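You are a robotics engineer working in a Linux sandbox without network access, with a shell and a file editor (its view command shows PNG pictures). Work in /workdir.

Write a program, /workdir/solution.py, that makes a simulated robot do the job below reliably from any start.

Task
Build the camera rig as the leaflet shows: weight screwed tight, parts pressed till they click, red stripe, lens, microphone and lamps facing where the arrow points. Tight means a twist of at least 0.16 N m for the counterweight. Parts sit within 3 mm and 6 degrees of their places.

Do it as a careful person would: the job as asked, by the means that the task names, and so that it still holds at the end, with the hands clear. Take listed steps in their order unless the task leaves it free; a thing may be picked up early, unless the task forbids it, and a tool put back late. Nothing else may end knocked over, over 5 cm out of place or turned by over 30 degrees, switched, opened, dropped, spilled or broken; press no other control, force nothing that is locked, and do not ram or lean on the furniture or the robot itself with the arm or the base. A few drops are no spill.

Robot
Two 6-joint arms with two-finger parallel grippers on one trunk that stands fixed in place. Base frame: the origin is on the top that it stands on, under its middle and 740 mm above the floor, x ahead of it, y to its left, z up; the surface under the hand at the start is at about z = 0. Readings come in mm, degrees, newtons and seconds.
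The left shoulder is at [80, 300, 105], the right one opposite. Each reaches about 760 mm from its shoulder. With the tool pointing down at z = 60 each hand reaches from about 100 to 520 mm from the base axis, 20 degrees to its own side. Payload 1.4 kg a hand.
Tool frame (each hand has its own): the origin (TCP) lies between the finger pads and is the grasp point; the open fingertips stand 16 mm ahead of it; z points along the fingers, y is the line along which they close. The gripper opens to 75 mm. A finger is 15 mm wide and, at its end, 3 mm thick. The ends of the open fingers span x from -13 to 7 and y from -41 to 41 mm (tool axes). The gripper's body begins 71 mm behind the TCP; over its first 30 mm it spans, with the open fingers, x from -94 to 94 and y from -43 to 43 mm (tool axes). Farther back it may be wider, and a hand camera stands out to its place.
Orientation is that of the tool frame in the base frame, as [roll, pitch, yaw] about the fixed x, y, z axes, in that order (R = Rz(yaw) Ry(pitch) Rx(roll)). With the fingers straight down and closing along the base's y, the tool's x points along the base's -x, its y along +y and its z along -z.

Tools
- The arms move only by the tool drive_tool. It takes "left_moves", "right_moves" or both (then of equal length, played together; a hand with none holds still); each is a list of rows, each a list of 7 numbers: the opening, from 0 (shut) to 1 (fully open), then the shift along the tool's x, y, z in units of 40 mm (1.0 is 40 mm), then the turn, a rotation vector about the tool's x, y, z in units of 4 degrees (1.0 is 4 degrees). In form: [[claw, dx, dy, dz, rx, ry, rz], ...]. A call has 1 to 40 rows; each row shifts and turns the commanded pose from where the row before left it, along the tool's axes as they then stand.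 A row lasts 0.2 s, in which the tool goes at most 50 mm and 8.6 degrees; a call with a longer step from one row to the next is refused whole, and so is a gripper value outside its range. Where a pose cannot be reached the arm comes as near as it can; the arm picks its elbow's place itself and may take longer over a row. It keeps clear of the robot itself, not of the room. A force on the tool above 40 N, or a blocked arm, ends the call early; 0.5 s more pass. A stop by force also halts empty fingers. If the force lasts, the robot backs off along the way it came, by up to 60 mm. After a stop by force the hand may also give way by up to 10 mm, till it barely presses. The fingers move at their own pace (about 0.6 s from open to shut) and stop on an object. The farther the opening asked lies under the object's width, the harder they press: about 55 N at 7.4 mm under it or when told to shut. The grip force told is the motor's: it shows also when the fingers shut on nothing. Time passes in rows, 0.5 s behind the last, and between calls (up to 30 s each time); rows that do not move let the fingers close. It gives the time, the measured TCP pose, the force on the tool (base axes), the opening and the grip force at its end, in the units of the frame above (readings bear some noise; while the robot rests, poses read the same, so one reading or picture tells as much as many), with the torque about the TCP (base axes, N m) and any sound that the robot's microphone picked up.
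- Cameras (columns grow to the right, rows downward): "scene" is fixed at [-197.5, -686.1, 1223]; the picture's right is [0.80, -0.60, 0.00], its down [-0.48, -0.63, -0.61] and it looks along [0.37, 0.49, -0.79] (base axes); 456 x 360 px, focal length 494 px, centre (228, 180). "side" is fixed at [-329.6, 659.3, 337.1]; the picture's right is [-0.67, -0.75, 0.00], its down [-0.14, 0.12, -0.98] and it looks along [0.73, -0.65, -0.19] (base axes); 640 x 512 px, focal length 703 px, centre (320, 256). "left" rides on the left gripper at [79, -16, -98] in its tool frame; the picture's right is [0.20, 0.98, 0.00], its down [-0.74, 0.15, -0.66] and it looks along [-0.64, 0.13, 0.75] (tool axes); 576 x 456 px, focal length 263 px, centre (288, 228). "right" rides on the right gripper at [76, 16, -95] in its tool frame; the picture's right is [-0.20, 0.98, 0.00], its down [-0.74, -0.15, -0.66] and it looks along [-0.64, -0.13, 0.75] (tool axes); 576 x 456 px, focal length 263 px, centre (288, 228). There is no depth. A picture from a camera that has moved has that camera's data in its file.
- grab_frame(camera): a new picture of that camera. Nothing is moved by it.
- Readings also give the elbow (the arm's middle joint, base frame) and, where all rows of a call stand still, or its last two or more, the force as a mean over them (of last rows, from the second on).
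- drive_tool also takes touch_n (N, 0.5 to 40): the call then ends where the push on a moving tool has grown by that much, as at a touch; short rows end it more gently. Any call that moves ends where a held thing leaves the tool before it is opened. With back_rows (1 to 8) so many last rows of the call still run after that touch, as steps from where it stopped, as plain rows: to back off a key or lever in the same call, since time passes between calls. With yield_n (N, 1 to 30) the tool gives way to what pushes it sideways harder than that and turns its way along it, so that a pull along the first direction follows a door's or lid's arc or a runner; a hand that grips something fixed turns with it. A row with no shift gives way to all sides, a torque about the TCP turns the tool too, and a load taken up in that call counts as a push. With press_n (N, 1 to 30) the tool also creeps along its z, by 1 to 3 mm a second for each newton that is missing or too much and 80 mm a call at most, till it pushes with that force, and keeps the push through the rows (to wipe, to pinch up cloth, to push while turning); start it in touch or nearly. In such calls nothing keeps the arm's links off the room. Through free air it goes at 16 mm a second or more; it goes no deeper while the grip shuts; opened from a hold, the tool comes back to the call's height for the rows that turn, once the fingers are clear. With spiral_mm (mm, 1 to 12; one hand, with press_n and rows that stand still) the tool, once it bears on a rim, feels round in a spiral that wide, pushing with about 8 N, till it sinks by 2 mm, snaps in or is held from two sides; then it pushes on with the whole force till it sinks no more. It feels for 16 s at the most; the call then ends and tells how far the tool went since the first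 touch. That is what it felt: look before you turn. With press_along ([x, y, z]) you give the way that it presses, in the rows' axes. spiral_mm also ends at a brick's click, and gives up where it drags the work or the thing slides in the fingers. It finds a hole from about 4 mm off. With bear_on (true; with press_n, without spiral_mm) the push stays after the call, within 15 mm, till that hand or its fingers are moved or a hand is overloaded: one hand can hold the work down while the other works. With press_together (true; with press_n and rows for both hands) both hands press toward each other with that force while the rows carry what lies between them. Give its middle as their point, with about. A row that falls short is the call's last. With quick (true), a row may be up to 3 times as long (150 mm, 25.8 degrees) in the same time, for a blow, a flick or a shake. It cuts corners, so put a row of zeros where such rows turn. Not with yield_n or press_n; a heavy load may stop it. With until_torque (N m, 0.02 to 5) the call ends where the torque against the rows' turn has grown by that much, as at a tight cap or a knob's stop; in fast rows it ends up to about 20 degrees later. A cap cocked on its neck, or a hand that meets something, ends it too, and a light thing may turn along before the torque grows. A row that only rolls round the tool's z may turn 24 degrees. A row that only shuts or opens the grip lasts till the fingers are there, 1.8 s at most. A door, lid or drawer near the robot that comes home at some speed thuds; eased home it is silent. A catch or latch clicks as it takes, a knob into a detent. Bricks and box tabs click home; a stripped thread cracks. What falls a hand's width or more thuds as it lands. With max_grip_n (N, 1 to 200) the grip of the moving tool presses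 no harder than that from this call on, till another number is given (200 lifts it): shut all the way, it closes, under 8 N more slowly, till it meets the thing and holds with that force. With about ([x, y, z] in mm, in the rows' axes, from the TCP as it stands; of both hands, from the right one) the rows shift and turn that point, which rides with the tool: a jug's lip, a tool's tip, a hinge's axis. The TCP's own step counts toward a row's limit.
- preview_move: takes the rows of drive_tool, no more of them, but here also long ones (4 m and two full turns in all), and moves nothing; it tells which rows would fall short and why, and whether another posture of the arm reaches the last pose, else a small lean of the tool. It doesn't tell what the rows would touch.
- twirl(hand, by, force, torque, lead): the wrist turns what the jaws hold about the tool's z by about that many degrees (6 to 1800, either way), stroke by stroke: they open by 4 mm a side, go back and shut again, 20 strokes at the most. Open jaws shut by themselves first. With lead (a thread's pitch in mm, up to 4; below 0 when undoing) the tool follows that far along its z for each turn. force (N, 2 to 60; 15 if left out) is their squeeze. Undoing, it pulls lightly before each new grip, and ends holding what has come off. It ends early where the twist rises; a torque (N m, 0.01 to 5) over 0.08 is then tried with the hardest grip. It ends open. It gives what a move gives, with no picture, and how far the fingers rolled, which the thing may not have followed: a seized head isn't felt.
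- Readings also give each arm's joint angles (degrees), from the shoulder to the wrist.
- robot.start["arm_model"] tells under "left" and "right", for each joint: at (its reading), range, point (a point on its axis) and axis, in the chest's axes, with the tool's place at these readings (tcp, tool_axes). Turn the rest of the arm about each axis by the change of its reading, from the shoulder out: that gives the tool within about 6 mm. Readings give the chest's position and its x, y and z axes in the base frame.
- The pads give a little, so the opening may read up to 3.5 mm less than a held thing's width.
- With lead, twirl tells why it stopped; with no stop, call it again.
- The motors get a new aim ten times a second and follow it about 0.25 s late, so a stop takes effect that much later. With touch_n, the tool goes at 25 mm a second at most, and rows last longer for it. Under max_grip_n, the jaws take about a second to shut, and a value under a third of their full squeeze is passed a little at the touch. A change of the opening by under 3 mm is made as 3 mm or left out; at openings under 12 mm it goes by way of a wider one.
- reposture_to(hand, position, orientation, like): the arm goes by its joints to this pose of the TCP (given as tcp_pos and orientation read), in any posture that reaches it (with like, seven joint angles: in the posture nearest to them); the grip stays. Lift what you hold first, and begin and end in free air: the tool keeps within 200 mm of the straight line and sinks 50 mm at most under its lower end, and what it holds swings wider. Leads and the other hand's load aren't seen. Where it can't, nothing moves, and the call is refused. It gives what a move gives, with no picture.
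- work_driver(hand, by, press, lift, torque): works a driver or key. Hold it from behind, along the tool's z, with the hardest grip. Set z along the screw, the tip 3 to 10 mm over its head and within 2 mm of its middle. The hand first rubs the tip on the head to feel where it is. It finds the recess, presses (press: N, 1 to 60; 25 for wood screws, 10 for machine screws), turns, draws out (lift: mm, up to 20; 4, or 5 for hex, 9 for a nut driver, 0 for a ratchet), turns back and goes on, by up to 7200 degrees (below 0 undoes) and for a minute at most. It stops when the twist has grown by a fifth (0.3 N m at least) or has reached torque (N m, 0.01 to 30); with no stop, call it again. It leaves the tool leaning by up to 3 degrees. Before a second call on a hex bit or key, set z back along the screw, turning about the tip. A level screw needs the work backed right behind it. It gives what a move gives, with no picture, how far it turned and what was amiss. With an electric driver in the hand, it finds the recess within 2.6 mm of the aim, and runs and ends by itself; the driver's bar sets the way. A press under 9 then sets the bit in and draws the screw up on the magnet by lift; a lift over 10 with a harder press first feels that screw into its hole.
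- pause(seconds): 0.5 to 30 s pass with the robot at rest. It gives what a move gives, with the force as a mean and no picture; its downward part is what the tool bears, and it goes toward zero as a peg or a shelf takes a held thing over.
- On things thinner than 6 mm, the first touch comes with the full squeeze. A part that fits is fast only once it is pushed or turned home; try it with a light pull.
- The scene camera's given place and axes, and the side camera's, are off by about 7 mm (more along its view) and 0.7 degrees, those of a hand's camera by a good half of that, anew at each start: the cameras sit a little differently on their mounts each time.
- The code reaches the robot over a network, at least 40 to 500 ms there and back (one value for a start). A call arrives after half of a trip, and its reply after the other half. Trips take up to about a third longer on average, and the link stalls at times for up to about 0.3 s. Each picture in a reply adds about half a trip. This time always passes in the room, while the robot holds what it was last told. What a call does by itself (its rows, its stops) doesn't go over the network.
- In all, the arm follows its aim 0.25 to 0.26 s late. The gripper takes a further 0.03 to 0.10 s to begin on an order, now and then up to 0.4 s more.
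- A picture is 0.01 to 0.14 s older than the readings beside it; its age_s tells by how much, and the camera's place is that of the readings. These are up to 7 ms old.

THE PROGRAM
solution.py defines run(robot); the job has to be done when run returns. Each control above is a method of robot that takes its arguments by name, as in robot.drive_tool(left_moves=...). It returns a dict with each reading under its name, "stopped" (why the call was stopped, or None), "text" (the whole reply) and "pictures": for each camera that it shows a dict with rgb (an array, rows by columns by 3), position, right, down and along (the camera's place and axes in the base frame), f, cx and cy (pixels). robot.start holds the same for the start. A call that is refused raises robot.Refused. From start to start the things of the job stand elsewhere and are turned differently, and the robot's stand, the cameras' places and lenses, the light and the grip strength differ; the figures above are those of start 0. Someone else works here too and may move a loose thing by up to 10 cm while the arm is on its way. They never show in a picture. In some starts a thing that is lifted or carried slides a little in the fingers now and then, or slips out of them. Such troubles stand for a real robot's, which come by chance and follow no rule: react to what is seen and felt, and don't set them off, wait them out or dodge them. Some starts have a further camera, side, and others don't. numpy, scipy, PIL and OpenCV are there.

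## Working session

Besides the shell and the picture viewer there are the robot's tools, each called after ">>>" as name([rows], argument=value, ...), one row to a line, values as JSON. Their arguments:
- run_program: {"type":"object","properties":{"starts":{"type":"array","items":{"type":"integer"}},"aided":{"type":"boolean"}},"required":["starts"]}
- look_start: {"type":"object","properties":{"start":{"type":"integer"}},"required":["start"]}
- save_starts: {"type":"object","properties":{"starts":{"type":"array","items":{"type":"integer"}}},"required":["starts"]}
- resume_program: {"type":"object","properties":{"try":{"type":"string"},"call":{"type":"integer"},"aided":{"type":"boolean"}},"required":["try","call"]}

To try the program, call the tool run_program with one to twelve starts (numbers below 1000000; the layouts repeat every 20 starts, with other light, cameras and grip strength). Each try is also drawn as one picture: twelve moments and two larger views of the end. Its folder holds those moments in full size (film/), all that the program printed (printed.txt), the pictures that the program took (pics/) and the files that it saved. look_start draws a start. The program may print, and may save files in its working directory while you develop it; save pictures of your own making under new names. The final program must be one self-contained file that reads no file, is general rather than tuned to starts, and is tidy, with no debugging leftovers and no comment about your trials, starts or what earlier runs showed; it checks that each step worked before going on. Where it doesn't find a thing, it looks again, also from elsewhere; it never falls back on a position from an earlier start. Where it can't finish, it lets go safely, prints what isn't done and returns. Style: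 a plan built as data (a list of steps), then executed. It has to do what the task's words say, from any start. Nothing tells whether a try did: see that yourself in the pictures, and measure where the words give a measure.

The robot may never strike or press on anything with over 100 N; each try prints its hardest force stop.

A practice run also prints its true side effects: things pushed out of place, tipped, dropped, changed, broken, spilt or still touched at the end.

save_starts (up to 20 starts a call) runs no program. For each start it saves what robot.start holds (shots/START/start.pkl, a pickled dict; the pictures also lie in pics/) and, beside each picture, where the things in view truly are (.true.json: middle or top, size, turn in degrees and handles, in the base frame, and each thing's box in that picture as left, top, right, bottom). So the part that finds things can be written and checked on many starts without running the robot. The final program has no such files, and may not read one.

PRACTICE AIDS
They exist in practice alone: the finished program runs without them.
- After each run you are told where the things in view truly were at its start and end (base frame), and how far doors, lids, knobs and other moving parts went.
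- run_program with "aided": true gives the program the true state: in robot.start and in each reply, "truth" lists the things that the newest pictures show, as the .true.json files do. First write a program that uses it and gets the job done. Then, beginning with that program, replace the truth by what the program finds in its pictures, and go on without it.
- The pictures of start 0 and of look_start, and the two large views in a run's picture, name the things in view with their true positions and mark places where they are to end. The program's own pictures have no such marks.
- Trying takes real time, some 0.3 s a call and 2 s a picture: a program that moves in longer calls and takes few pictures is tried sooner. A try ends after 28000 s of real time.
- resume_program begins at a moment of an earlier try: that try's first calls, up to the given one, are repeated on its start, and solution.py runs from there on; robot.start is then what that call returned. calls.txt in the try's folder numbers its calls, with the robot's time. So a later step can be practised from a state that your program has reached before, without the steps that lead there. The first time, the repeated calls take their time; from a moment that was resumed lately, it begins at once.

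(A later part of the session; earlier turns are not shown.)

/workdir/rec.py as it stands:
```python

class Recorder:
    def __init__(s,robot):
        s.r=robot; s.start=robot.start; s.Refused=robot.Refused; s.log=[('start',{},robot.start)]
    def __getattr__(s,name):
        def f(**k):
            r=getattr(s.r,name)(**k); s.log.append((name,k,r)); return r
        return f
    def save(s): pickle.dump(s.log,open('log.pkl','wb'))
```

```bash
cd /workdir && ls && wc -l src/*.py && cat build.sh && cat src/a_geometry.py src/b_shapes.py
```

```text
ba.py
build.sh
build0.sh
crop.py
devlib.py
dims.py
e1.py
e2.py
kin.py
lib0.py
lib1.py
load.py
mont.py
pics
rec.py
runs
shots
solution.py
src
start0
t1.py
t10.py
t11.py
t12.py
t13.py
t2.py
t3.py
t4.py
t5.py
t6.py
t7.py
t8.py
t9.py
v
vtools.py
x1.py
  118 src/a_geometry.py
  163 src/b_shapes.py
  108 src/c_parts.py
  185 src/d_vision.py
  194 src/e_arm.py
  181 src/f_world.py
  229 src/g_search.py
  122 src/h_planning.py
   77 src/i_motion.py
   81 src/j_eyes.py
 1458 total
cat src/*.py devlib.py rec.py $@ > solution.py
import itertools

import cv2
import numpy as np
from scipy import ndimage
from scipy.spatial.transform import Rotation

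# ---------------------------------------------------------------- geometry

EX, EY, EZ = np.eye(3)


def unit(v):
    v = np.asarray(v, float)
    return v / np.maximum(np.linalg.norm(v, axis=-1, keepdims=True), 1e-12)


def norm(v):
    return float(np.linalg.norm(v))


def cross(a, b):
    a, b = np.asarray(a), np.asarray(b)
    return np.stack([a[..., 1] * b[..., 2] - a[..., 2] * b[..., 1],
                     a[..., 2] * b[..., 0] - a[..., 0] * b[..., 2],
                     a[..., 0] * b[..., 1] - a[..., 1] * b[..., 0]], -1)


def exp_rot(w):
    """Rotation matrix of a rotation vector (radians)."""
    return cv2.Rodrigues(np.asarray(w, float))[0]


def log_rot(R):
    """Rotation vector (radians) of a rotation matrix."""
    return Rotation.from_matrix(R).as_rotvec()


def rot(axis, degrees):
    return exp_rot(unit(axis) * np.radians(degrees))


def angle_between(a, b):
    return float(np.degrees(np.arccos(np.clip(unit(a) @ unit(b), -1, 1))))


def turn_between(a, b):
    """The least rotation that takes direction a to direction b."""
    axis = cross(unit(a), unit(b))
    return rot(axis, angle_between(a, b)) if norm(axis) > 1e-9 else np.eye(3)


def pose(p=(0, 0, 0), R=None):
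    T = np.eye(4)
    T[:3, 3] = p
    if R is not None:
        T[:3, :3] = R
    return T


def inv(T):
    return pose(-T[:3, :3].T @ T[:3, 3], T[:3, :3].T)


def apply(T, points):
    return np.asarray(points, float) @ T[:3, :3].T + T[:3, 3]


def shifted(T, by):
    return pose(T[:3, 3] + by, T[:3, :3])


def turned(T, R, about):
    """The pose T after the rotation R about a point, both in the outer frame."""
    return pose(about + R @ (T[:3, 3] - about), R @ T[:3, :3])


def nudged(T, step):
    """The pose T after a small shift and turn (6 numbers) in its own axes."""
    return T @ pose(step[:3], exp_rot(step[3:]))


def difference(A, B):
    """The step that nudges pose A to pose B."""
    D = inv(A) @ B
    return np.r_[D[:3, 3], log_rot(D[:3, :3])]


def gap(A, B):
    """Distance (mm) and angle (degrees) between two poses."""
    d = difference(A, B)
    return norm(d[:3]), float(np.degrees(norm(d[3:])))


def between(A, B, share):
    return nudged(A, difference(A, B) * share)


def adjoint(T):
    """Maps a step in the axes of T to the same step in the outer frame."""
    R, (x, y, z) = T[:3, :3], T[:3, 3]
    A = np.zeros((6, 6))
    A[:3, :3] = A[3:, 3:] = R
    A[:3, 3:] = np.array([[0, -z, y], [z, 0, -x], [-y, x, 0]]) @ R
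    return A


def spread(mm, degrees):
    """Six standard deviations of a pose, from those of its place and of its turn."""
    return np.r_[np.broadcast_to(mm, 3), np.radians(np.broadcast_to(degrees, 3))]


def carried(T, balls):
    """Balls (x, y, z, radius) as they lie at each of the poses T."""
    moved = np.empty(T.shape[:-2] + balls.shape, np.float32)
    moved[..., :3] = balls[:, :3] @ np.swapaxes(T[..., :3, :3], -1, -2) + T[..., None, :3, 3]
    moved[..., 3] = balls[:, 3]
    return moved


# ---------------------------------------------------------------- shapes

COLOURS = {
    'other': (170, 145, 110), 'white': (205, 200, 192), 'black': (45, 45, 45),
    'steel': (165, 162, 158), 'blue': (25, 60, 115), 'red': (175, 40, 32),
    'orange': (180, 112, 48), 'brown': (125, 85, 48), 'foam': (88, 88, 88),
    'panel': (150, 140, 118), 'mirror': (55, 55, 55), 'hand': (45, 45, 45),
    'plastic': (170, 168, 168), 'cloth': (100, 80, 80), 'print': (205, 200, 192),
}
STUFF = {name: i for i, name in enumerate(COLOURS)}
PALETTE = np.array(list(COLOURS.values()), np.float32)
TELLING = [STUFF[name] for name in ('black', 'white', 'blue', 'foam', 'orange', 'print', 'cloth')]
DIRECTIONS = np.array([(np.sqrt(1 - z * z) * np.cos(2.4 * k), np.sqrt(1 - z * z) * np.sin(2.4 * k), z)
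                       for k, z in enumerate(np.linspace(-0.997, 0.997, 300))])


class Solid:
    """A convex solid through rings of corners, swollen by a rounding radius."""

    def __init__(self, rings, stuff, rounding=0.0):
        self.corners = np.concatenate(rings).astype(float)
        self.stuff, self.rounding = STUFF[stuff], rounding
        n, m = len(rings[0]), len(rings)
        faces = [list(range(n)), list(range((m - 1) * n, m * n))]
        faces += [[k * n + i, k * n + (i + 1) % n, (k + 1) * n + (i + 1) % n, (k + 1) * n + i]
                  for k in range(m - 1) for i in range(n)]
        middle, planes, sides = self.corners.mean(0), [], {}
        for f, face in enumerate(faces):
            ring = self.corners[face]
            normal = unit(cross(ring, np.roll(ring, -1, 0)).sum(0))
            normal *= np.sign(normal @ (ring.mean(0) - middle))
            planes.append([*normal, (ring @ normal).max() + rounding])
            for a, b in zip(face, np.roll(face, -1)):
                sides.setdefault((min(a, b), max(a, b)), []).append(f)
        self.faces, self.planes = faces, np.array(planes)
        self.edges = np.array([[*ends, *pair] for ends, pair in sides.items()])

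    def swollen(self, face, normal):
        """The corners of a face, moved out to the rounded surface."""
        ring = self.corners[face]
        return ring + self.rounding * (normal + 0.7 * np.sign(np.round(ring - ring.mean(0), 6)))


def box(x, y, z, stuff, rounding=0.0):
    """A box between the given limits; a single number is a width about zero."""
    (x0, x1), (y0, y1), (z0, z1) = [
        np.add((-s / 2, s / 2) if np.isscalar(s) else s, (rounding, -rounding)) for s in (x, y, z)]
    return Solid([[(x0, y0, h), (x1, y0, h), (x1, y1, h), (x0, y1, h)] for h in (z0, z1)],
                 stuff, rounding)


def lathe(profile, stuff, at=(0, 0), axis='z', sides=24):
    """A round solid about z or y from (place along the axis, radius) pairs."""
    t = np.arange(sides) * 2 * np.pi / sides
    grow = 1 / np.cos(np.pi / sides) ** 0.67
    rings = [np.c_[at[0] + grow * r * np.cos(t), at[1] + grow * r * np.sin(t), np.full(sides, s)]
             for s, r in profile]
    return Solid([r[:, [0, 2, 1]] if axis == 'y' else r for r in rings], stuff)


def peg(x, y, z, width, depth, chamfer=1.5):
    """A steel peg between two heights: its sides mirror the dark ground, its cap is bright."""
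    rings = [[(x + sx * (width / 2 - c), y + sy * (depth / 2 - c), z[1] - chamfer + c)
              for sx, sy in ((-1, -1), (1, -1), (1, 1), (-1, 1))] for c in (0, chamfer)]
    return [box((x - width / 2, x + width / 2), (y - depth / 2, y + depth / 2),
                (z[0], z[1] - chamfer), 'mirror'), Solid(rings, 'steel')]


class Shape:
    """A rigid set of solids, with sample points along their edges."""

    def __init__(self, solids, spacing=3.0):
        self.solids = solids
        self.planes = np.concatenate([s.planes for s in solids])
        self.first = np.cumsum([0] + [len(s.planes) for s in solids[:-1]])
        self.stuff = np.array([s.stuff for s in solids])
        self.corners = np.concatenate([s.corners for s in solids])
        self.low = np.min([s.corners.min(0) - s.rounding for s in solids], 0)
        self.high = np.max([s.corners.max(0) + s.rounding for s in solids], 0)
        self.middle, self.radius = (self.low + self.high) / 2, norm(self.high - self.low) / 2
        rows, offset = [], 0
        for k, s in enumerate(solids):
            for a, b, f, g in s.edges:
                length = norm(s.corners[b] - s.corners[a])
                if length > 0.8:
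                    count = max(1, int(length / spacing))
                    rows += [(a + offset, b + offset, (i + 0.5) / count, self.first[k] + f,
                              self.first[k] + g, k, s.rounding, length / count) for i in range(count)]
            offset += len(s.corners)
        rows = np.array(rows)
        self.ends, self.share = rows[:, :2].astype(int), rows[:, 2:3]
        a, b = self.corners[self.ends.T]
        self.points, self.tangents = a + (b - a) * self.share, unit(b - a)
        self.left, self.right = self.planes[rows[:, 3:5].astype(int).T, :3]
        self.owner, self.rounding, self.length = rows[:, 5].astype(int), rows[:, 6], rows[:, 7]
        self.sharp = (self.left * self.right).sum(1) < 0.5
        self.rims = self.points + self.rounding[:, None] * unit(self.left + self.right)

    def entries(self, origin, rays):
        """How far along each ray it enters each solid (inf where it misses)."""
        slope = rays.astype(np.float32) @ self.planes[:, :3].T.astype(np.float32)
        slope[slope == 0] = 1e-9
        t = (self.planes[:, 3] - self.planes[:, :3] @ origin).astype(np.float32) / slope
        enter = np.maximum.reduceat(np.where(slope < 0, t, -np.inf), self.first, 1)
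        leave = np.minimum.reduceat(np.where(slope > 0, t, np.inf), self.first, 1)
        return np.where((enter < leave) & (enter > 0), enter, np.inf)

    def clearance(self, points):
        """A lower bound of each point's distance from the shape (negative inside)."""
        height = points @ self.planes[:, :3].T - self.planes[:, 3]
        return np.maximum.reduceat(height, self.first, 1).min(1)


class Skin:
    """Even sample points on a shape's surface, with the area each shows to each direction.

    For each direction there is also a halo of points just outside the silhouette."""

    def __init__(self, shape, count=160):
        chance = np.random.default_rng(0)
        points, normals, stuff = [], [], []
        density = 15 * count / shape.radius ** 2 / 6
        for solid in shape.solids:
            for plane, face in zip(solid.planes, solid.faces):
                ring = solid.swollen(face, plane[:3])
                for a, b in zip(ring[1:], ring[2:]):
                    many = chance.poisson(density * norm(cross(a - ring[0], b - ring[0])) / 2)
                    points += list(chance.dirichlet((1, 1, 1), many) @ np.array([ring[0], a, b]))
                    normals += [plane[:3]] * many
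                    stuff += [solid.stuff] * many
        points, normals, stuff = np.array(points), np.array(normals), np.array(stuff)
        outer = shape.clearance(points + 0.1 * normals) > 0
        points, normals, stuff = points[outer], normals[outer], stuff[outer]
        features = np.c_[points, 0.2 * shape.radius * normals, 0.3 * shape.radius * stuff]
        features[stuff == STUFF['red'], :3] *= 2.5
        chosen, distance, nearest = [0], np.full(len(points), np.inf), np.zeros(len(points), int)
        for k in range(count):
            new = np.linalg.norm(features - features[chosen[-1]], axis=1)
            nearest[new < distance], distance = k, np.minimum(new, distance)
            chosen.append(distance.argmax())
        chosen, area = chosen[:-1], np.bincount(nearest, minlength=count) / density
        self.points = np.array([points[nearest == k].mean(0) for k in range(count)])
        self.normals, self.stuff = normals[chosen], stuff[chosen]
        self.areas = np.zeros((len(DIRECTIONS), count), np.float32)
        for row, direction in zip(self.areas, DIRECTIONS):
            eye = shape.middle + 1e4 * direction
            open_to_view = shape.entries(eye, points[chosen] - eye).min(1) > 1 - 1e-4
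            row[:] = area * np.maximum(self.normals @ direction, 0) * open_to_view
        self.halos = np.array([halo(shape, direction) for direction in DIRECTIONS], np.float32)
        self.main = np.bincount(self.stuff, self.areas.sum(0) * np.isin(self.stuff, TELLING)).argmax()


def halo(shape, direction, count=48):
    rim = np.flatnonzero((shape.left @ direction > 0) != (shape.right @ direction > 0))
    across = cross(shape.tangents[rim], direction)
    length = np.linalg.norm(across, axis=1) * shape.length[rim]
    across = unit(across * (across * (shape.left + shape.right)[rim]).sum(1)[:, None])
    offset = np.array([2, 4, 7])[np.arange(len(rim)) % 3] * np.sqrt(shape.radius / 50) + shape.rounding[rim]
    points, eye = shape.points[rim] + offset[:, None] * across, shape.middle + 1e4 * direction
    total = np.cumsum(length * np.isinf(shape.entries(eye, points - eye)).all(1))
    return points[np.searchsorted(total, (np.arange(count) + 0.5) / count * total[-1])]
```

```bash
cd /workdir && cat src/c_parts.py
```

```text
# ---------------------------------------------------------------- the things on the table

BOARD_TOP = 10.0
SLOTS = ((0, -25, 4), (0, 25, 4))


class Grip:
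    """A way to pinch a part: the pads' middle, the axis they close along and the width there."""

    def __init__(self, point, axis, width, cost=0.0, spare=22.0, force=200.0, shallow=(0, 4, 8)):
        self.point, self.axis, self.width, self.cost = np.array(point, float), axis, width, cost
        self.opening, self.force, self.shallow = min(width + spare, FULL_OPENING), force, shallow

    def poses(self):
        """Tool poses in the part's frame, all round the closing axis, each with its cost."""
        for tilt, flip, back in itertools.product(range(-180, 180, 15), (1, -1), self.shallow):
            z, y = rot(self.axis, tilt) @ -EZ, flip * self.axis
            yield (pose(self.point - back * z, np.c_[cross(y, z), y, z]),
                   self.cost + 0.08 * back + 0.5 * (min(abs(tilt), 90) / 60) ** 2)


class Part:
    """A kind of thing, in its own frame: x is its width, -y its front, z = 0 its underside."""

    def __init__(self, solids, grips=(), turns=1, guards=None):
        """turns is its symmetry about z. guards stand for a roughly known thing when keeping clear of it."""
        self.shape = Shape(solids)
        self.symmetries = np.array([pose(R=rot(EZ, 360 * k / turns)) for k in range(turns)])
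        self.exact = guards is None
        self.boxes = guards or [(pose(), s.corners.min(0), s.corners.max(0), s.rounding) for s in solids]
        self.skin = Skin(self.shape)
        points = np.r_[self.skin.points, self.shape.rims[::8], self.shape.corners[::1 + len(self.shape.corners) // 60]]
        self.balls = np.pad(np.maximum(points, (-np.inf, -np.inf, 0)), ((0, 0), (0, 1)))
        grasps = [(grip, T, cost) for grip in grips for T, cost in grip.poses() if self.admits(grip, T)]
        self.grips = [grip for grip, _, _ in grasps]
        self.grasps = np.array([T for _, T, _ in grasps])
        self.costs = np.array([cost for _, _, cost in grasps])

    def admits(self, grip, T):
        """Whether the hand can come in to this grasp and shut without meeting the part elsewhere."""
        for opening, back in ((grip.width + 5, 0), (grip.opening, 12), (grip.opening, 30)):
            balls = carried(T @ pose(-back * EZ), hand_balls(opening, np.array([80, 0, -97])))
            if (self.shape.clearance(balls[:, :3]) - balls[:, 3]).min() < 1.5:
                return False
        return True


def pane(y, z):
    """A filter with its tab, standing at y and z."""
    return [box(62, (y - 2, y + 2), (z, z + 54.4), 'orange'), box(23.4, (y - 2, y + 2), (z + 54.4, z + 69.8), 'orange')]


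def tub(length):
    walls = [box(length - 16, sorted((side * 76, side * 82)), (0, 62), 'plastic') for side in (-1, 1)]
    walls += [box(sorted((side * (length / 2 - 7), side * (length / 2 - 1))), 150, (0, 62), 'plastic') for side in (-1, 1)]
    guards = [(pose(), (-x, -y, 0), (x, y, z), 5) for x, y, z in
              ((length / 2, 70, 68), (length / 2 - 13, 83, 68), (length / 2 - 45, 60, 118))]
    return Part([*walls, box(length - 30, 140, (0, 42), 'cloth')], turns=2, guards=guards)


def leaflet():
    face = Solid([[(x, 0, 0), (x, 150, 265), (x, 153, 263), (x, 4, 0)] for x in (-210, 210)], 'print')
    return Part([face], guards=[(pose(R=rot(EX, -29.5)), (-210, 0, 0), (210, 60, 305), 8)])


def make_parts():
    arrow = [[(0, -76.6, z), (16.3, -55.5, z), (-16.3, -55.5, z)] for z in (16.8, 17.2)]
    channels = [box(sorted((side * x0, side * x1)), (-12.3, y), (40.3, 87.8), 'black')
                for side in (-1, 1) for x0, x1, y in ((31.8, 35, -3.8), (27, 31.8, -9.5))]
    stand = [box(80, 84, (0, 4), 'brown'), box(80, (-42, -27.3), (4, 16), 'brown'),
             box(80, (27.3, 42), (4, 16), 'brown'), box(80, 45.4, (4, 16), 'brown')]
    return {
        'board': Part([box(799, 299, (0, BOARD_TOP), 'white', 2)], turns=2),
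        'foot': Part([box(149.6, 179.6, (-1, 17), 'black', 3.6), *peg(0, -15, (17, 35.3), 14, 14),
                      lathe([(17, 4.3), (30, 4.3), (31, 3.3)], 'steel', (0, 62), sides=12), Solid(arrow, 'red')]),
        'weight': Part([lathe([(0, 23), (1, 24), (30, 24), (32, 22)], 'steel'),
                        lathe([(8.2, 24.2), (24, 24.2)], 'black')],
                       [Grip((0, 0, 20), EY, 48, spare=27, shallow=(0, 6))], turns=24),
        'column': Part([box(25.6, 25.6, (0, 99.4), 'blue', 0.8), *peg(0, 0, (99.4, 109.7), 16, 16)],
                       [Grip((0, 0, 78), EY, 26, spare=30, shallow=(0, 7))], turns=4),
        'rail': Part([box(280, 30, (-0.3, 16.1), 'black', 2.4), *peg(0, 0, (16.1, 24.5), 21.5, 15.8),
                      *peg(115, 0, (16.1, 27.8), 12, 12), *peg(-115, 0, (16.1, 27.8), 12, 12),
                      box(278.6, (-15.2, -14.8), (5.8, 10.2), 'red')],
                     [Grip((0, 0, 17), EY, 30, shallow=(1.5, 4, 7))]),
        'camera': Part([box(100, (-20.3, 19.5), (0, 65.4), 'black', 4.5), *peg(0, -0.4, (65.4, 73.5), 12, 12),
                        lathe([(65.4, 7.8), (70.2, 7.8)], 'mirror', (35.4, 1.6), sides=16),
                        lathe([(70.2, 7.8), (71.2, 6.8)], 'steel', (35.4, 1.6), sides=16),
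                        lathe([(65.4, 3.9), (68.4, 3.9)], 'red', (-36, -4.5), sides=12),
                        lathe([(-20.3, 24.7), (-58, 24.7)], 'black', (8.2, 34.4), 'y'),
                        lathe([(-54, 25), (-51.4, 25)], 'red', (8.2, 34.4), 'y')],
                       [Grip((-33, 0, 50), EY, 40, shallow=(0, 8)), Grip((8.2, -38, 38), EX, 50, 0.5, shallow=(0,))]),
        'microphone': Part([box(21.4, 29, (0, 19), 'red', 1),
                            lathe([(-44.3, 10.7), (-37.4, 14.8), (-3.3, 14.8)], 'foam', (0, 29.8), 'y', 16),
                            lathe([(-3.3, 10.4), (31.4, 10.4)], 'black', (0, 29.8), 'y', 16)],
                           [Grip((0, -12, 30), EX, 30, shallow=(0, 6)), Grip((0, 10, 26), EX, 21, shallow=(0, 6))]),
        'lamp': Part([box(27.5, 27.5, (0, 40.3), 'black', 1.5), box(69.8, (-3.8, 11.9), (40.3, 96), 'black', 1.8),
                      box(58.6, (-4.2, -3.8), (44.3, 91.8), 'panel'), *channels,
                      box(70, (-12.3, -3.8), (40.3, 43.8), 'black')],
                     [Grip((0, 4, 84), EY, 16, shallow=(0, 6)), Grip((0, 0, 20), EX, 27.5, 0.3, shallow=(0, 6)),
                      Grip((0, 0, 20), EY, 27.5, 0.3, shallow=(0, 6)), Grip((0, 2, 72), EX, 70, 1.5, shallow=(0, 8))]),
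        'filter': Part(pane(0, 0),
                       [Grip((0, 0, 68), EY, 4, shallow=(0, 4)), Grip((0, 0, 68), EX, 23.4, shallow=(2, 5, 8))], turns=2),
        'stand': Part(stand, turns=2),
        'full stand': Part(stand + [solid for slot in SLOTS for solid in pane(*slot[1:])], turns=2),
        'leaflet': leaflet(), 'long tub': tub(280), 'short tub': tub(220),
    }
```

```bash
cd /workdir && cat src/d_vision.py src/e_arm.py
```

```text
# ---------------------------------------------------------------- edges in pictures


def ramp(value, zero, one):
    """Runs from -1 through 0 at zero to +1 at one."""
    return np.clip((value - zero) / (one - zero), -1, 1)


def likeness(image):
    """For each stuff and pixel, from -25 (unlike) up: how much the pixel speaks for that stuff."""
    pixels = image[::4, ::4].reshape(-1, 3)
    pale = pixels[pixels[:, 2] >= np.percentile(pixels[:, 2], 88)]
    r, g, b = np.moveaxis(image / np.median(pale, 0).astype(np.float32), 2, 0)
    high, low = np.maximum(np.maximum(r, g), b), np.minimum(np.minimum(r, g), b)
    hue = (high - low) / (high + 0.1)
    grey = ramp(hue, 0.24, 0.16)
    dark = np.minimum(ramp(high, 0.47, 0.32), np.maximum(grey, ramp(high, 0.25, 0.15)))
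    red = np.minimum(ramp((r - g) / (r + 0.1), 0.18, 0.33), ramp((g - b) / (r + 0.1), 0.16, 0.1))
    orange = np.minimum(ramp((r - b) / (r + 0.1), 0.4, 0.47), ramp((g - b) / (r + 0.1), 0.08, 0.14))
    white = np.minimum(ramp(high, 0.62, 0.75), ramp(hue, 0.17, 0.11))
    maps = {'white': white, 'black': dark, 'mirror': 0.3 * dark, 'red': 4 * cv2.dilate(np.maximum(red, -0.3), np.ones((3, 3))),
            'blue': ramp((b - r) / (b + 0.1), 0.15, 0.3), 'orange': orange, 'brown': orange,
            'foam': np.minimum(ramp(high, 0.62, 0.52), grey), 'panel': -0.15 - 0.45 * dark,
            'steel': 0.4 * grey - 0.2 * dark - 0.2, 'plastic': ramp(hue, 0.22, 0.15),
            'cloth': np.where((r > g) & (g > b), ramp(hue, 0.44, 0.52), ramp(hue, 0.14, 0.24)), 'print': np.where(high > 0.62, white, 0.3 * grey - 0.3)}
    return np.array([25 * maps.get(name, 0 * r) for name in STUFF]).astype(np.int8)


class View:
    """A picture with the estimated pose of its camera."""

    def __init__(self, picture):
        self.rgb = np.asarray(picture['rgb'], np.uint8)
        self.image = cv2.GaussianBlur(self.rgb.astype(np.float32), (0, 0), 0.7)
        self.f = float(picture['f'])
        self.centre = np.array([picture['cx'], picture['cy']]) - 0.5
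        axes = np.array([picture['right'], picture['down'], picture['along']], float).T
        self.T = pose(picture['position'], Rotation.from_matrix(axes).as_matrix())
        self.blind = np.zeros(self.rgb.shape[:2], bool)
        self.likeness = likeness(self.image)
        self.arm = self.reading = self.opening = self.robot = None

    def hide(self, pieces, balls, margin):
        """Marks as blind what convex pieces and balls cover, both given in the camera's frame."""
        h, w = self.blind.shape
        rays = unit(self.rays(np.mgrid[1.5:w:4, 1.5:h:4].T))
        along = rays @ balls[:, :3].T
        covered = (along > 0) & ((balls[:, :3] ** 2).sum(1) - along ** 2 < (balls[:, 3] + 6) ** 2)
        mask = cv2.resize(covered.any(2).astype(np.uint8), (w, h), interpolation=cv2.INTER_NEAREST)
        for piece in pieces:
            cv2.fillConvexPoly(mask, cv2.convexHull(self.project(piece).round().astype(np.int32)), 1)
        self.blind = cv2.dilate(mask, cv2.getStructuringElement(cv2.MORPH_ELLIPSE, (2 * margin + 1,) * 2)) > 0

    def project(self, points):
        """Pixels of points given in the camera's frame."""
        return points[..., :2] / np.maximum(points[..., 2:], 1e-3) * self.f + self.centre

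    def rays(self, pixels):
        return np.concatenate([(pixels - self.centre) / self.f, np.ones_like(pixels[..., :1])], -1)

    def sees(self, pixels, margin=3):
        h, w = self.blind.shape
        x, y = pixels[..., 0], pixels[..., 1]
        inside = (x > margin) & (x < w - 1 - margin) & (y > margin) & (y < h - 1 - margin)
        return inside & ~self.blind[np.clip(y, 0, h - 1).astype(int), np.clip(x, 0, w - 1).astype(int)]

    def sample(self, pixels, image=None):
        grid = pixels.astype(np.float32).reshape(len(pixels), -1, 2)
        values = cv2.remap(self.image if image is None else image, grid, None, cv2.INTER_LINEAR,
                           borderMode=cv2.BORDER_REPLICATE)
        return values.reshape(*pixels.shape[:-1], -1)


def cast(rays, scene, skip=None):
    """Depth and stuff first met by each ray; scene lists (shape, pose in the camera's frame).

    skip is (index in scene, solid for each ray): the solid that this ray passes through."""
    depth, stuff = np.full(len(rays), np.inf), np.zeros(len(rays), int)
    directions = unit(rays)
    for k, (shape, T) in enumerate(scene):
        middle = apply(T, shape.middle)
        along = directions @ middle
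        near = np.flatnonzero((middle @ middle - along ** 2 < shape.radius ** 2) & (along > -shape.radius))
        if not len(near):
            continue
        t = shape.entries(inv(T)[:3, 3], rays[near] @ T[:3, :3])
        if skip and skip[0] == k:
            own = np.flatnonzero(skip[1][near] >= 0)
            t[own, skip[1][near][own]] = np.inf
        first, t = t.argmin(1), t.min(1)
        closer = t < depth[near]
        depth[near[closer]], stuff[near[closer]] = t[closer], shape.stuff[first[closer]]
    return depth, stuff


class Outline:
    """The edge points of one shape that a view should show, with the stuff on both sides."""

    def __init__(self, view, scene, k, creases=False, most=400):
        shape, T = scene[k]
        sight = shape.points - inv(T)[:3, 3]
        left, right = (shape.left * sight).sum(1) < 0, (shape.right * sight).sum(1) < 0
        rim = left != right
        index = np.flatnonzero(rim | (creases & left & right & shape.sharp))
        pixels = view.project(apply(T, shape.points[index]))
        index = index[view.sees(pixels) & (apply(T, shape.points[index])[:, 2] > 20)]
        stride = int(np.ceil(max(len(index), 1) / most))
        index = index[::stride]
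        rim, outward = rim[index], unit(shape.left[index] + shape.right[index])
        across = unit(cross(shape.tangents[index], sight[index]))
        across *= np.where((across * outward).sum(1) < 0, -1, 1)[:, None]
        points = shape.points[index] + shape.rounding[index, None] * np.where(rim[:, None], across, outward)
        seen = apply(T, points)
        pixels = view.project(seen)
        normals = unit((across @ T[:3, :3].T)[:, :2])
        length = np.linalg.norm(view.project(seen + shape.tangents[index] @ T[:3, :3].T) - pixels, axis=1)
        n, own = len(index), shape.owner[index]
        rays = view.rays(np.concatenate([pixels, pixels - 1.2 * normals, pixels + 1.5 * normals]))
        depth, stuff = cast(rays, scene, (k, np.r_[own, np.full(n, -1), np.where(rim, own, -1)]))
        depth, stuff = depth.reshape(3, n) - seen[:, 2], stuff.reshape(3, n)
        keep = (depth[0] > -0.7) & (depth[1:].min(0) > -5) & view.sees(pixels)
        keep &= (stuff[1] == shape.stuff[own]) | (depth[1] > 5)
        self.index, self.points, self.pixels = index[keep], points[keep], pixels[keep]
        self.normals, self.inner, self.outer = normals[keep], shape.stuff[own][keep], stuff[2][keep]
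        self.weight = np.minimum(length * shape.length[index] * stride / 3, 1.5)[keep]
        self.contrast = PALETTE[self.outer] - PALETTE[self.inner]
        self.faint = np.linalg.norm(self.contrast, axis=1) < 30
        self.weight *= np.where(self.faint, 0.25, 1)

    def match(self, view, reach):
        """Finds the likely edges within reach (pixels) along each point's normal."""
        steps = np.arange(-reach - 2, reach + 2.01, 0.5)
        line = self.pixels[:, None] + steps[None, :, None] * self.normals[:, None]
        along = self.normals[:, None, ::-1] * [1, -1]
        colours = sum(view.sample(line + s * along) for s in (-1, 0, 1)) / 3
        slope = colours[:, 2:] - colours[:, :-2]
        size = np.maximum(np.linalg.norm(self.contrast, axis=1), 30)[:, None]
        rise = (slope * self.contrast[:, None]).sum(2) / size
        either = self.faint | (self.inner == STUFF['steel']) | (self.outer == STUFF['steel'])
        rise = np.where(self.faint[:, None], np.abs(slope.sum(2)) / 1.7, rise)
        full = np.where(either, 0.08, 0.13)[:, None] * size + 4
        before, peak, after = rise[:, :-2], rise[:, 1:-1], rise[:, 2:]
        crest = (peak > before) & (peak >= after) & (peak > 0.25 * full + 1) & view.sees(line[:, 2:-2], 1)
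        quality = np.where(crest, np.minimum(peak / full, 1) * (0.4 + 0.6 * peak / (rise.max(1)[:, None] + 1e-3)), 0)
        place = steps[2:-2] + 0.25 * (before - after) / np.minimum(before - 2 * peak + after, -1e-6)
        best = np.argsort(-quality, 1)[:, :4]
        self.quality = np.take_along_axis(quality, best, 1)
        self.offsets = np.where(self.quality > 0, np.take_along_axis(place, best, 1), 0)

    def slopes(self, view, T):
        """How far each point moves along its normal (pixels) for a step of the shape at pose T."""
        seen = apply(T, self.points)
        z = seen[:, 2:]
        pull = np.c_[self.normals, -(self.normals * seen[:, :2] / z).sum(1)] * view.f / z @ T[:3, :3]
        return np.c_[pull, cross(self.points, pull)]

    def doubt(self, view, T, cov):
        """The outline's standard deviation in pixels, given that of the pose."""
        J = self.slopes(view, T)
        return float(np.sqrt(np.average(((J @ cov) * J).sum(1), weights=self.weight)))

    def residuals(self, view, T, blur):
        """Each point's distance from its edge (pixels), and how far that edge is believed."""
        moved = ((view.project(apply(T, self.points)) - self.pixels) * self.normals).sum(1)
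        errors = self.offsets - moved[:, None]
        belief = self.quality / (1 + (errors / blur) ** 2 / 3) ** 3
        total = belief.sum(1)
        return (belief * errors).sum(1) / (total + 1e-9), np.minimum(total, 1)

    def evidence(self, view, T, blur, radius):
        """Information matrix and pull on the pose. However many edges, they only tell so much."""
        residual, belief = self.residuals(view, T, blur)
        J, weight = self.slopes(view, T), self.weight * belief / blur ** 2
        H, g = J.T @ (J * weight[:, None]), J.T @ (weight * residual)
        floor = 0.3 * (blur / 0.7) ** 1.5 * max(1, norm(T[:3, 3]) / 300)
        damping = np.linalg.inv(np.eye(6) + H * np.repeat([floor, floor / radius], 3) ** 2)
        return damping @ H, damping @ g

    def support(self, view, T):
        """The length of outline that should show clearly, and the share of it that does."""
        weight = self.weight * np.where(self.faint, 0.1, 1)
        belief = self.residuals(view, T, 1.6)[1]
        return float(weight.sum()), float(weight @ np.minimum(2 * belief, 1) / weight.sum())


# ---------------------------------------------------------------- the arms

JOINT_PLACES = np.array([(0, 0, 0), (20, 0, 0), (0, 0, 264.1), (0, 0, 252.2), (0, 0, 74.0), (0, 0, 0)])
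JOINT_AXES = (2, 1, 1, 1, 0, 2)
JOINT_RANGES = np.array([(-110, 110), (-60, 116), (18, 159), (-72, 100), (-80, 80), (-116, 116)], float)
WRIST_TO_TCP = np.array([44.0, 0, 166.3])
LINK_MASSES = ((1, 1.4, (0, 0, 132)), (2, 1.0, (0, 0, 126)), (3, 0.45, (-40, 0, 74)),
               (4, 0.4, (0, 0, 35)), (5, 0.7, (9, 0, 86)))
FULL_OPENING = 75.0
# A finger's cross-sections: z, lowest x, highest x, thickness.
FINGER = np.array([(15.5, -4, 7.5, 3), (0, -16, 9, 6), (-20, -33, 10, 12), (-38, -47, 11, 17), (-62, -64, 11, 23)])


def link_frames(q):
    """The frames of the six links and of the tool at joint angles q, from the shoulder's base."""
    angles = np.radians(q)
    frames = np.empty(angles.shape[:-1] + (7, 4, 4))
    T = np.eye(4)
    for j, axis in enumerate(JOINT_AXES):
        step = np.tile(pose(JOINT_PLACES[j]), angles.shape[:-1] + (1, 1))
        a, b = (axis + 1) % 3, (axis + 2) % 3
        step[..., a, a] = step[..., b, b] = np.cos(angles[..., j])
        step[..., b, a] = np.sin(angles[..., j])
        step[..., a, b] = -step[..., b, a]
        frames[..., j, :, :] = T = T @ step
    frames[..., 6, :, :] = T @ pose(WRIST_TO_TCP)
    return frames


def solve_joints(T):
    """Joint angles for tool poses T. Out of reach, the elbow comes out straight."""
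    shoulder, upper, fore, link = np.linalg.norm(JOINT_PLACES[1:5], axis=1)
    wrist = T[..., :3, 3] - T[..., :3, :3] @ WRIST_TO_TCP
    heading = np.arctan2(wrist[..., 1], wrist[..., 0])
    outward = np.stack([np.cos(heading), np.sin(heading), 0 * heading], -1)
    x, z = T[..., :3, 0], T[..., :3, 2]
    pitch = np.arctan2((z * outward).sum(-1), z[..., 2]) % (2 * np.pi)
    side = np.arcsin(np.clip((z * cross(outward, EZ)).sum(-1), -1, 1))
    hinge = np.cos(pitch)[..., None] * outward - np.sin(pitch)[..., None] * EZ
    roll = np.arctan2((x * cross(z, hinge)).sum(-1), (x * hinge).sum(-1))
    r = (wrist * outward).sum(-1) - shoulder - link * np.sin(pitch)
    h = wrist[..., 2] - link * np.cos(pitch)
    elbow = np.arccos(np.clip((r * r + h * h - upper ** 2 - fore ** 2) / (2 * upper * fore), -1, 1))
    lean = np.arctan2(r, h) - np.arctan2(fore * np.sin(elbow), upper + fore * np.cos(elbow))
    return np.degrees(np.stack([heading, lean, elbow, pitch - lean - elbow, side, roll], -1))


def gravity_torques(frames):
    torques = np.zeros(frames.shape[:-3] + (6,))
    for link, mass, place in LINK_MASSES:
        middle = frames[..., link, :3, :] @ np.r_[place, 1]
        for j in range(link + 1):
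            moment = cross(middle - frames[..., j, :3, 3], -9.81e-3 * mass * EZ)
            torques[..., j] += (moment * frames[..., j, :3, JOINT_AXES[j]]).sum(-1)
    return torques


def finger_outlines(opening):
    """Corners of convex pieces that cover the fingers and their slide, in the tool's frame."""
    pieces = [box((-92, 8), max(opening + 46, 70), (-72, -61), 'hand').corners,
              box((-92, 10), 90, (-110, -72), 'hand').corners]
    for side in (-1, 1):
        rings = [[(x, side * (opening / 2 + y), z) for x in (x0, x1) for y in (0, thick)]
                 for z, x0, x1, thick in FINGER]
        pieces += [np.array(a + b) for a, b in zip(rings, rings[1:])]
    return pieces


def ball_row(start, end, radius, count):
    return np.c_[np.linspace(start, end, count), np.full(count, radius)]


def finger_balls(opening):
    """Balls (x, y, z, radius) that fill both fingers."""
    rows = []
    for z in (14, 9, 3, -4, -12, -21, -32, -44, -56):
        x0, x1, thick = [np.interp(-z, -FINGER[:, 0], column) for column in FINGER.T[1:]]
        radius = thick / 2
        for side in (-1, 1):
            y = side * (opening / 2 + radius)
            rows.append(ball_row((x0 + radius / 2, y, z), (x1 - radius / 2, y, z), radius,
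                                 int((x1 - x0) / (radius + 6)) + 2))
    return np.concatenate(rows)


def hand_balls(opening, camera):
    """Balls that fill the gripper with its fingers and its camera."""
    edge = max(32, opening / 2 + 10)
    return np.concatenate(
        [finger_balls(opening), ball_row((-44, 0, -105), (-44, 0, -180), 35, 4),
         ball_row((-80, 0, -95), (-80, 0, -95), 22, 1), ball_row((-10, 0, -125), camera + (5, 0, -10), 11, 6),
         ball_row(camera + (9, 0, -9), camera + (9, 0, -9), 24, 1)]
        + [ball_row((-82, y, -70), (0, y, -70), 16, 5) for y in np.linspace(-edge, edge, 5)])


LINK_BALLS = ((1, ball_row((0, 0, 110), (0, 0, 264), 46, 4)), (2, ball_row((-45, 0, 10), (0, 0, 252), 40, 7)),
              (3, ball_row((-15, 0, 0), (-58, 0, 74), 42, 3)))


def tool_reading(reply, hand):
    R = Rotation.from_euler('xyz', reply[f'{hand}_orientation'], degrees=True).as_matrix()
    return pose(reply[f'{hand}_tcp_pos'], R)


class Arm:
    """One arm: its readings, and the estimate of how its true pose differs from them."""

    # The unknowns: joint offsets, sag and play under gravity, and small steps of
    # the base, of the camera's mount and of the tool (whatever else is left).
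    OFFSET, SAG, PLAY, BASE, MOUNT, REST = (slice(6 * i, 6 * i + 6) for i in range(6))
    REST_SPREAD = spread(0.8, 0.2)
    SPREAD = np.r_[(1.5, 1.5, 1.5, 3.5, 3, 3), (0, 0.12, 0.12, 0.4, 0.4, 0.4), (0, 0.2, 0.2, 0.25, 0.25, 0.25),
                   spread(15, 0.5), spread(4, 0.5), REST_SPREAD]

    def __init__(self, name, start):
        self.name = name
        self.side = 1 if name == 'left' else -1
        joints = np.array(start['arm_model'][name]['point']) + start['chest position']
        self.given_base = pose((*joints[0, :2], joints[1, 2]))
        self.errors = np.zeros(len(self.SPREAD))
        self.slots = None
        self.reading = tool_reading(start, name)
        self.claw = self.opening = start[f'{name}_opening']
        self.given_mount = inv(self.reading) @ View(start['pictures'][name]).T

    def correct(self, step):
        self.errors += step

    @property
    def base(self):
        return nudged(self.given_base, self.errors[self.BASE])

    @property
    def mount(self):
        return nudged(self.given_mount, self.errors[self.MOUNT])

    def deflection(self, q):
        torques = gravity_torques(link_frames(q))
        return (self.errors[self.OFFSET] + self.errors[self.SAG] * torques
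                + self.errors[self.PLAY] * np.tanh(torques / 0.08))

    def joints(self, reading=None):
        """The true joint angles at a reading of the tool's pose."""
        q = solve_joints(inv(self.given_base) @ (self.reading if reading is None else reading))
        return q + self.deflection(q)

    def place(self, reading=None):
        """The tool's true pose."""
        return nudged(self.tool_at(self.joints(reading)), self.errors[self.REST])

    def tool_at(self, q):
        return self.base @ link_frames(q)[..., 6, :, :]

    def solve(self, T):
        return solve_joints(inv(self.base) @ T)

    def readings_for(self, T):
        """What the tool's pose reads when it truly is at T."""
        true = self.solve(T @ inv(nudged(np.eye(4), self.errors[self.REST])))
        q = true
        for _ in range(3):
            q = true - self.deflection(q)
        return self.given_base @ link_frames(q)[..., 6, :, :]

    def margin(self, q):
        """Degrees to the nearest joint limit, both as read and as it truly is."""
        offset = self.errors[self.OFFSET]
        low, high = JOINT_RANGES[:, 0] + np.maximum(offset, 0), JOINT_RANGES[:, 1] + np.minimum(offset, 0)
        return np.minimum(q - low, high - q).min(-1)

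    def jacobian(self, size):
        """The tool's step for a step of each unknown."""
        frames = link_frames(self.joints())
        back = inv(frames[6])
        turns = np.radians([adjoint(back @ frames[j])[:, 3 + axis] for j, axis in enumerate(JOINT_AXES)]).T
        torques = gravity_torques(frames)
        J = np.zeros((6, size))
        J[:, self.slots] = np.hstack([turns, turns * torques, turns * np.tanh(torques / 0.08),
                                      adjoint(back), np.zeros((6, 6)), np.eye(6)])
        return J

    def link_balls(self, q):
        """Balls that fill the links at joint angles q, in the base frame."""
        frames = self.base @ link_frames(q)
        return np.concatenate([carried(frames[..., link, :, :], balls) for link, balls in LINK_BALLS], -2)

    def hand_balls(self, opening):
        return hand_balls(opening, self.mount[:3, 3])

    def balls(self):
        """Balls that fill the whole arm as it stands."""
        return np.concatenate([self.link_balls(self.joints()), carried(self.place(), self.hand_balls(self.opening))])
```

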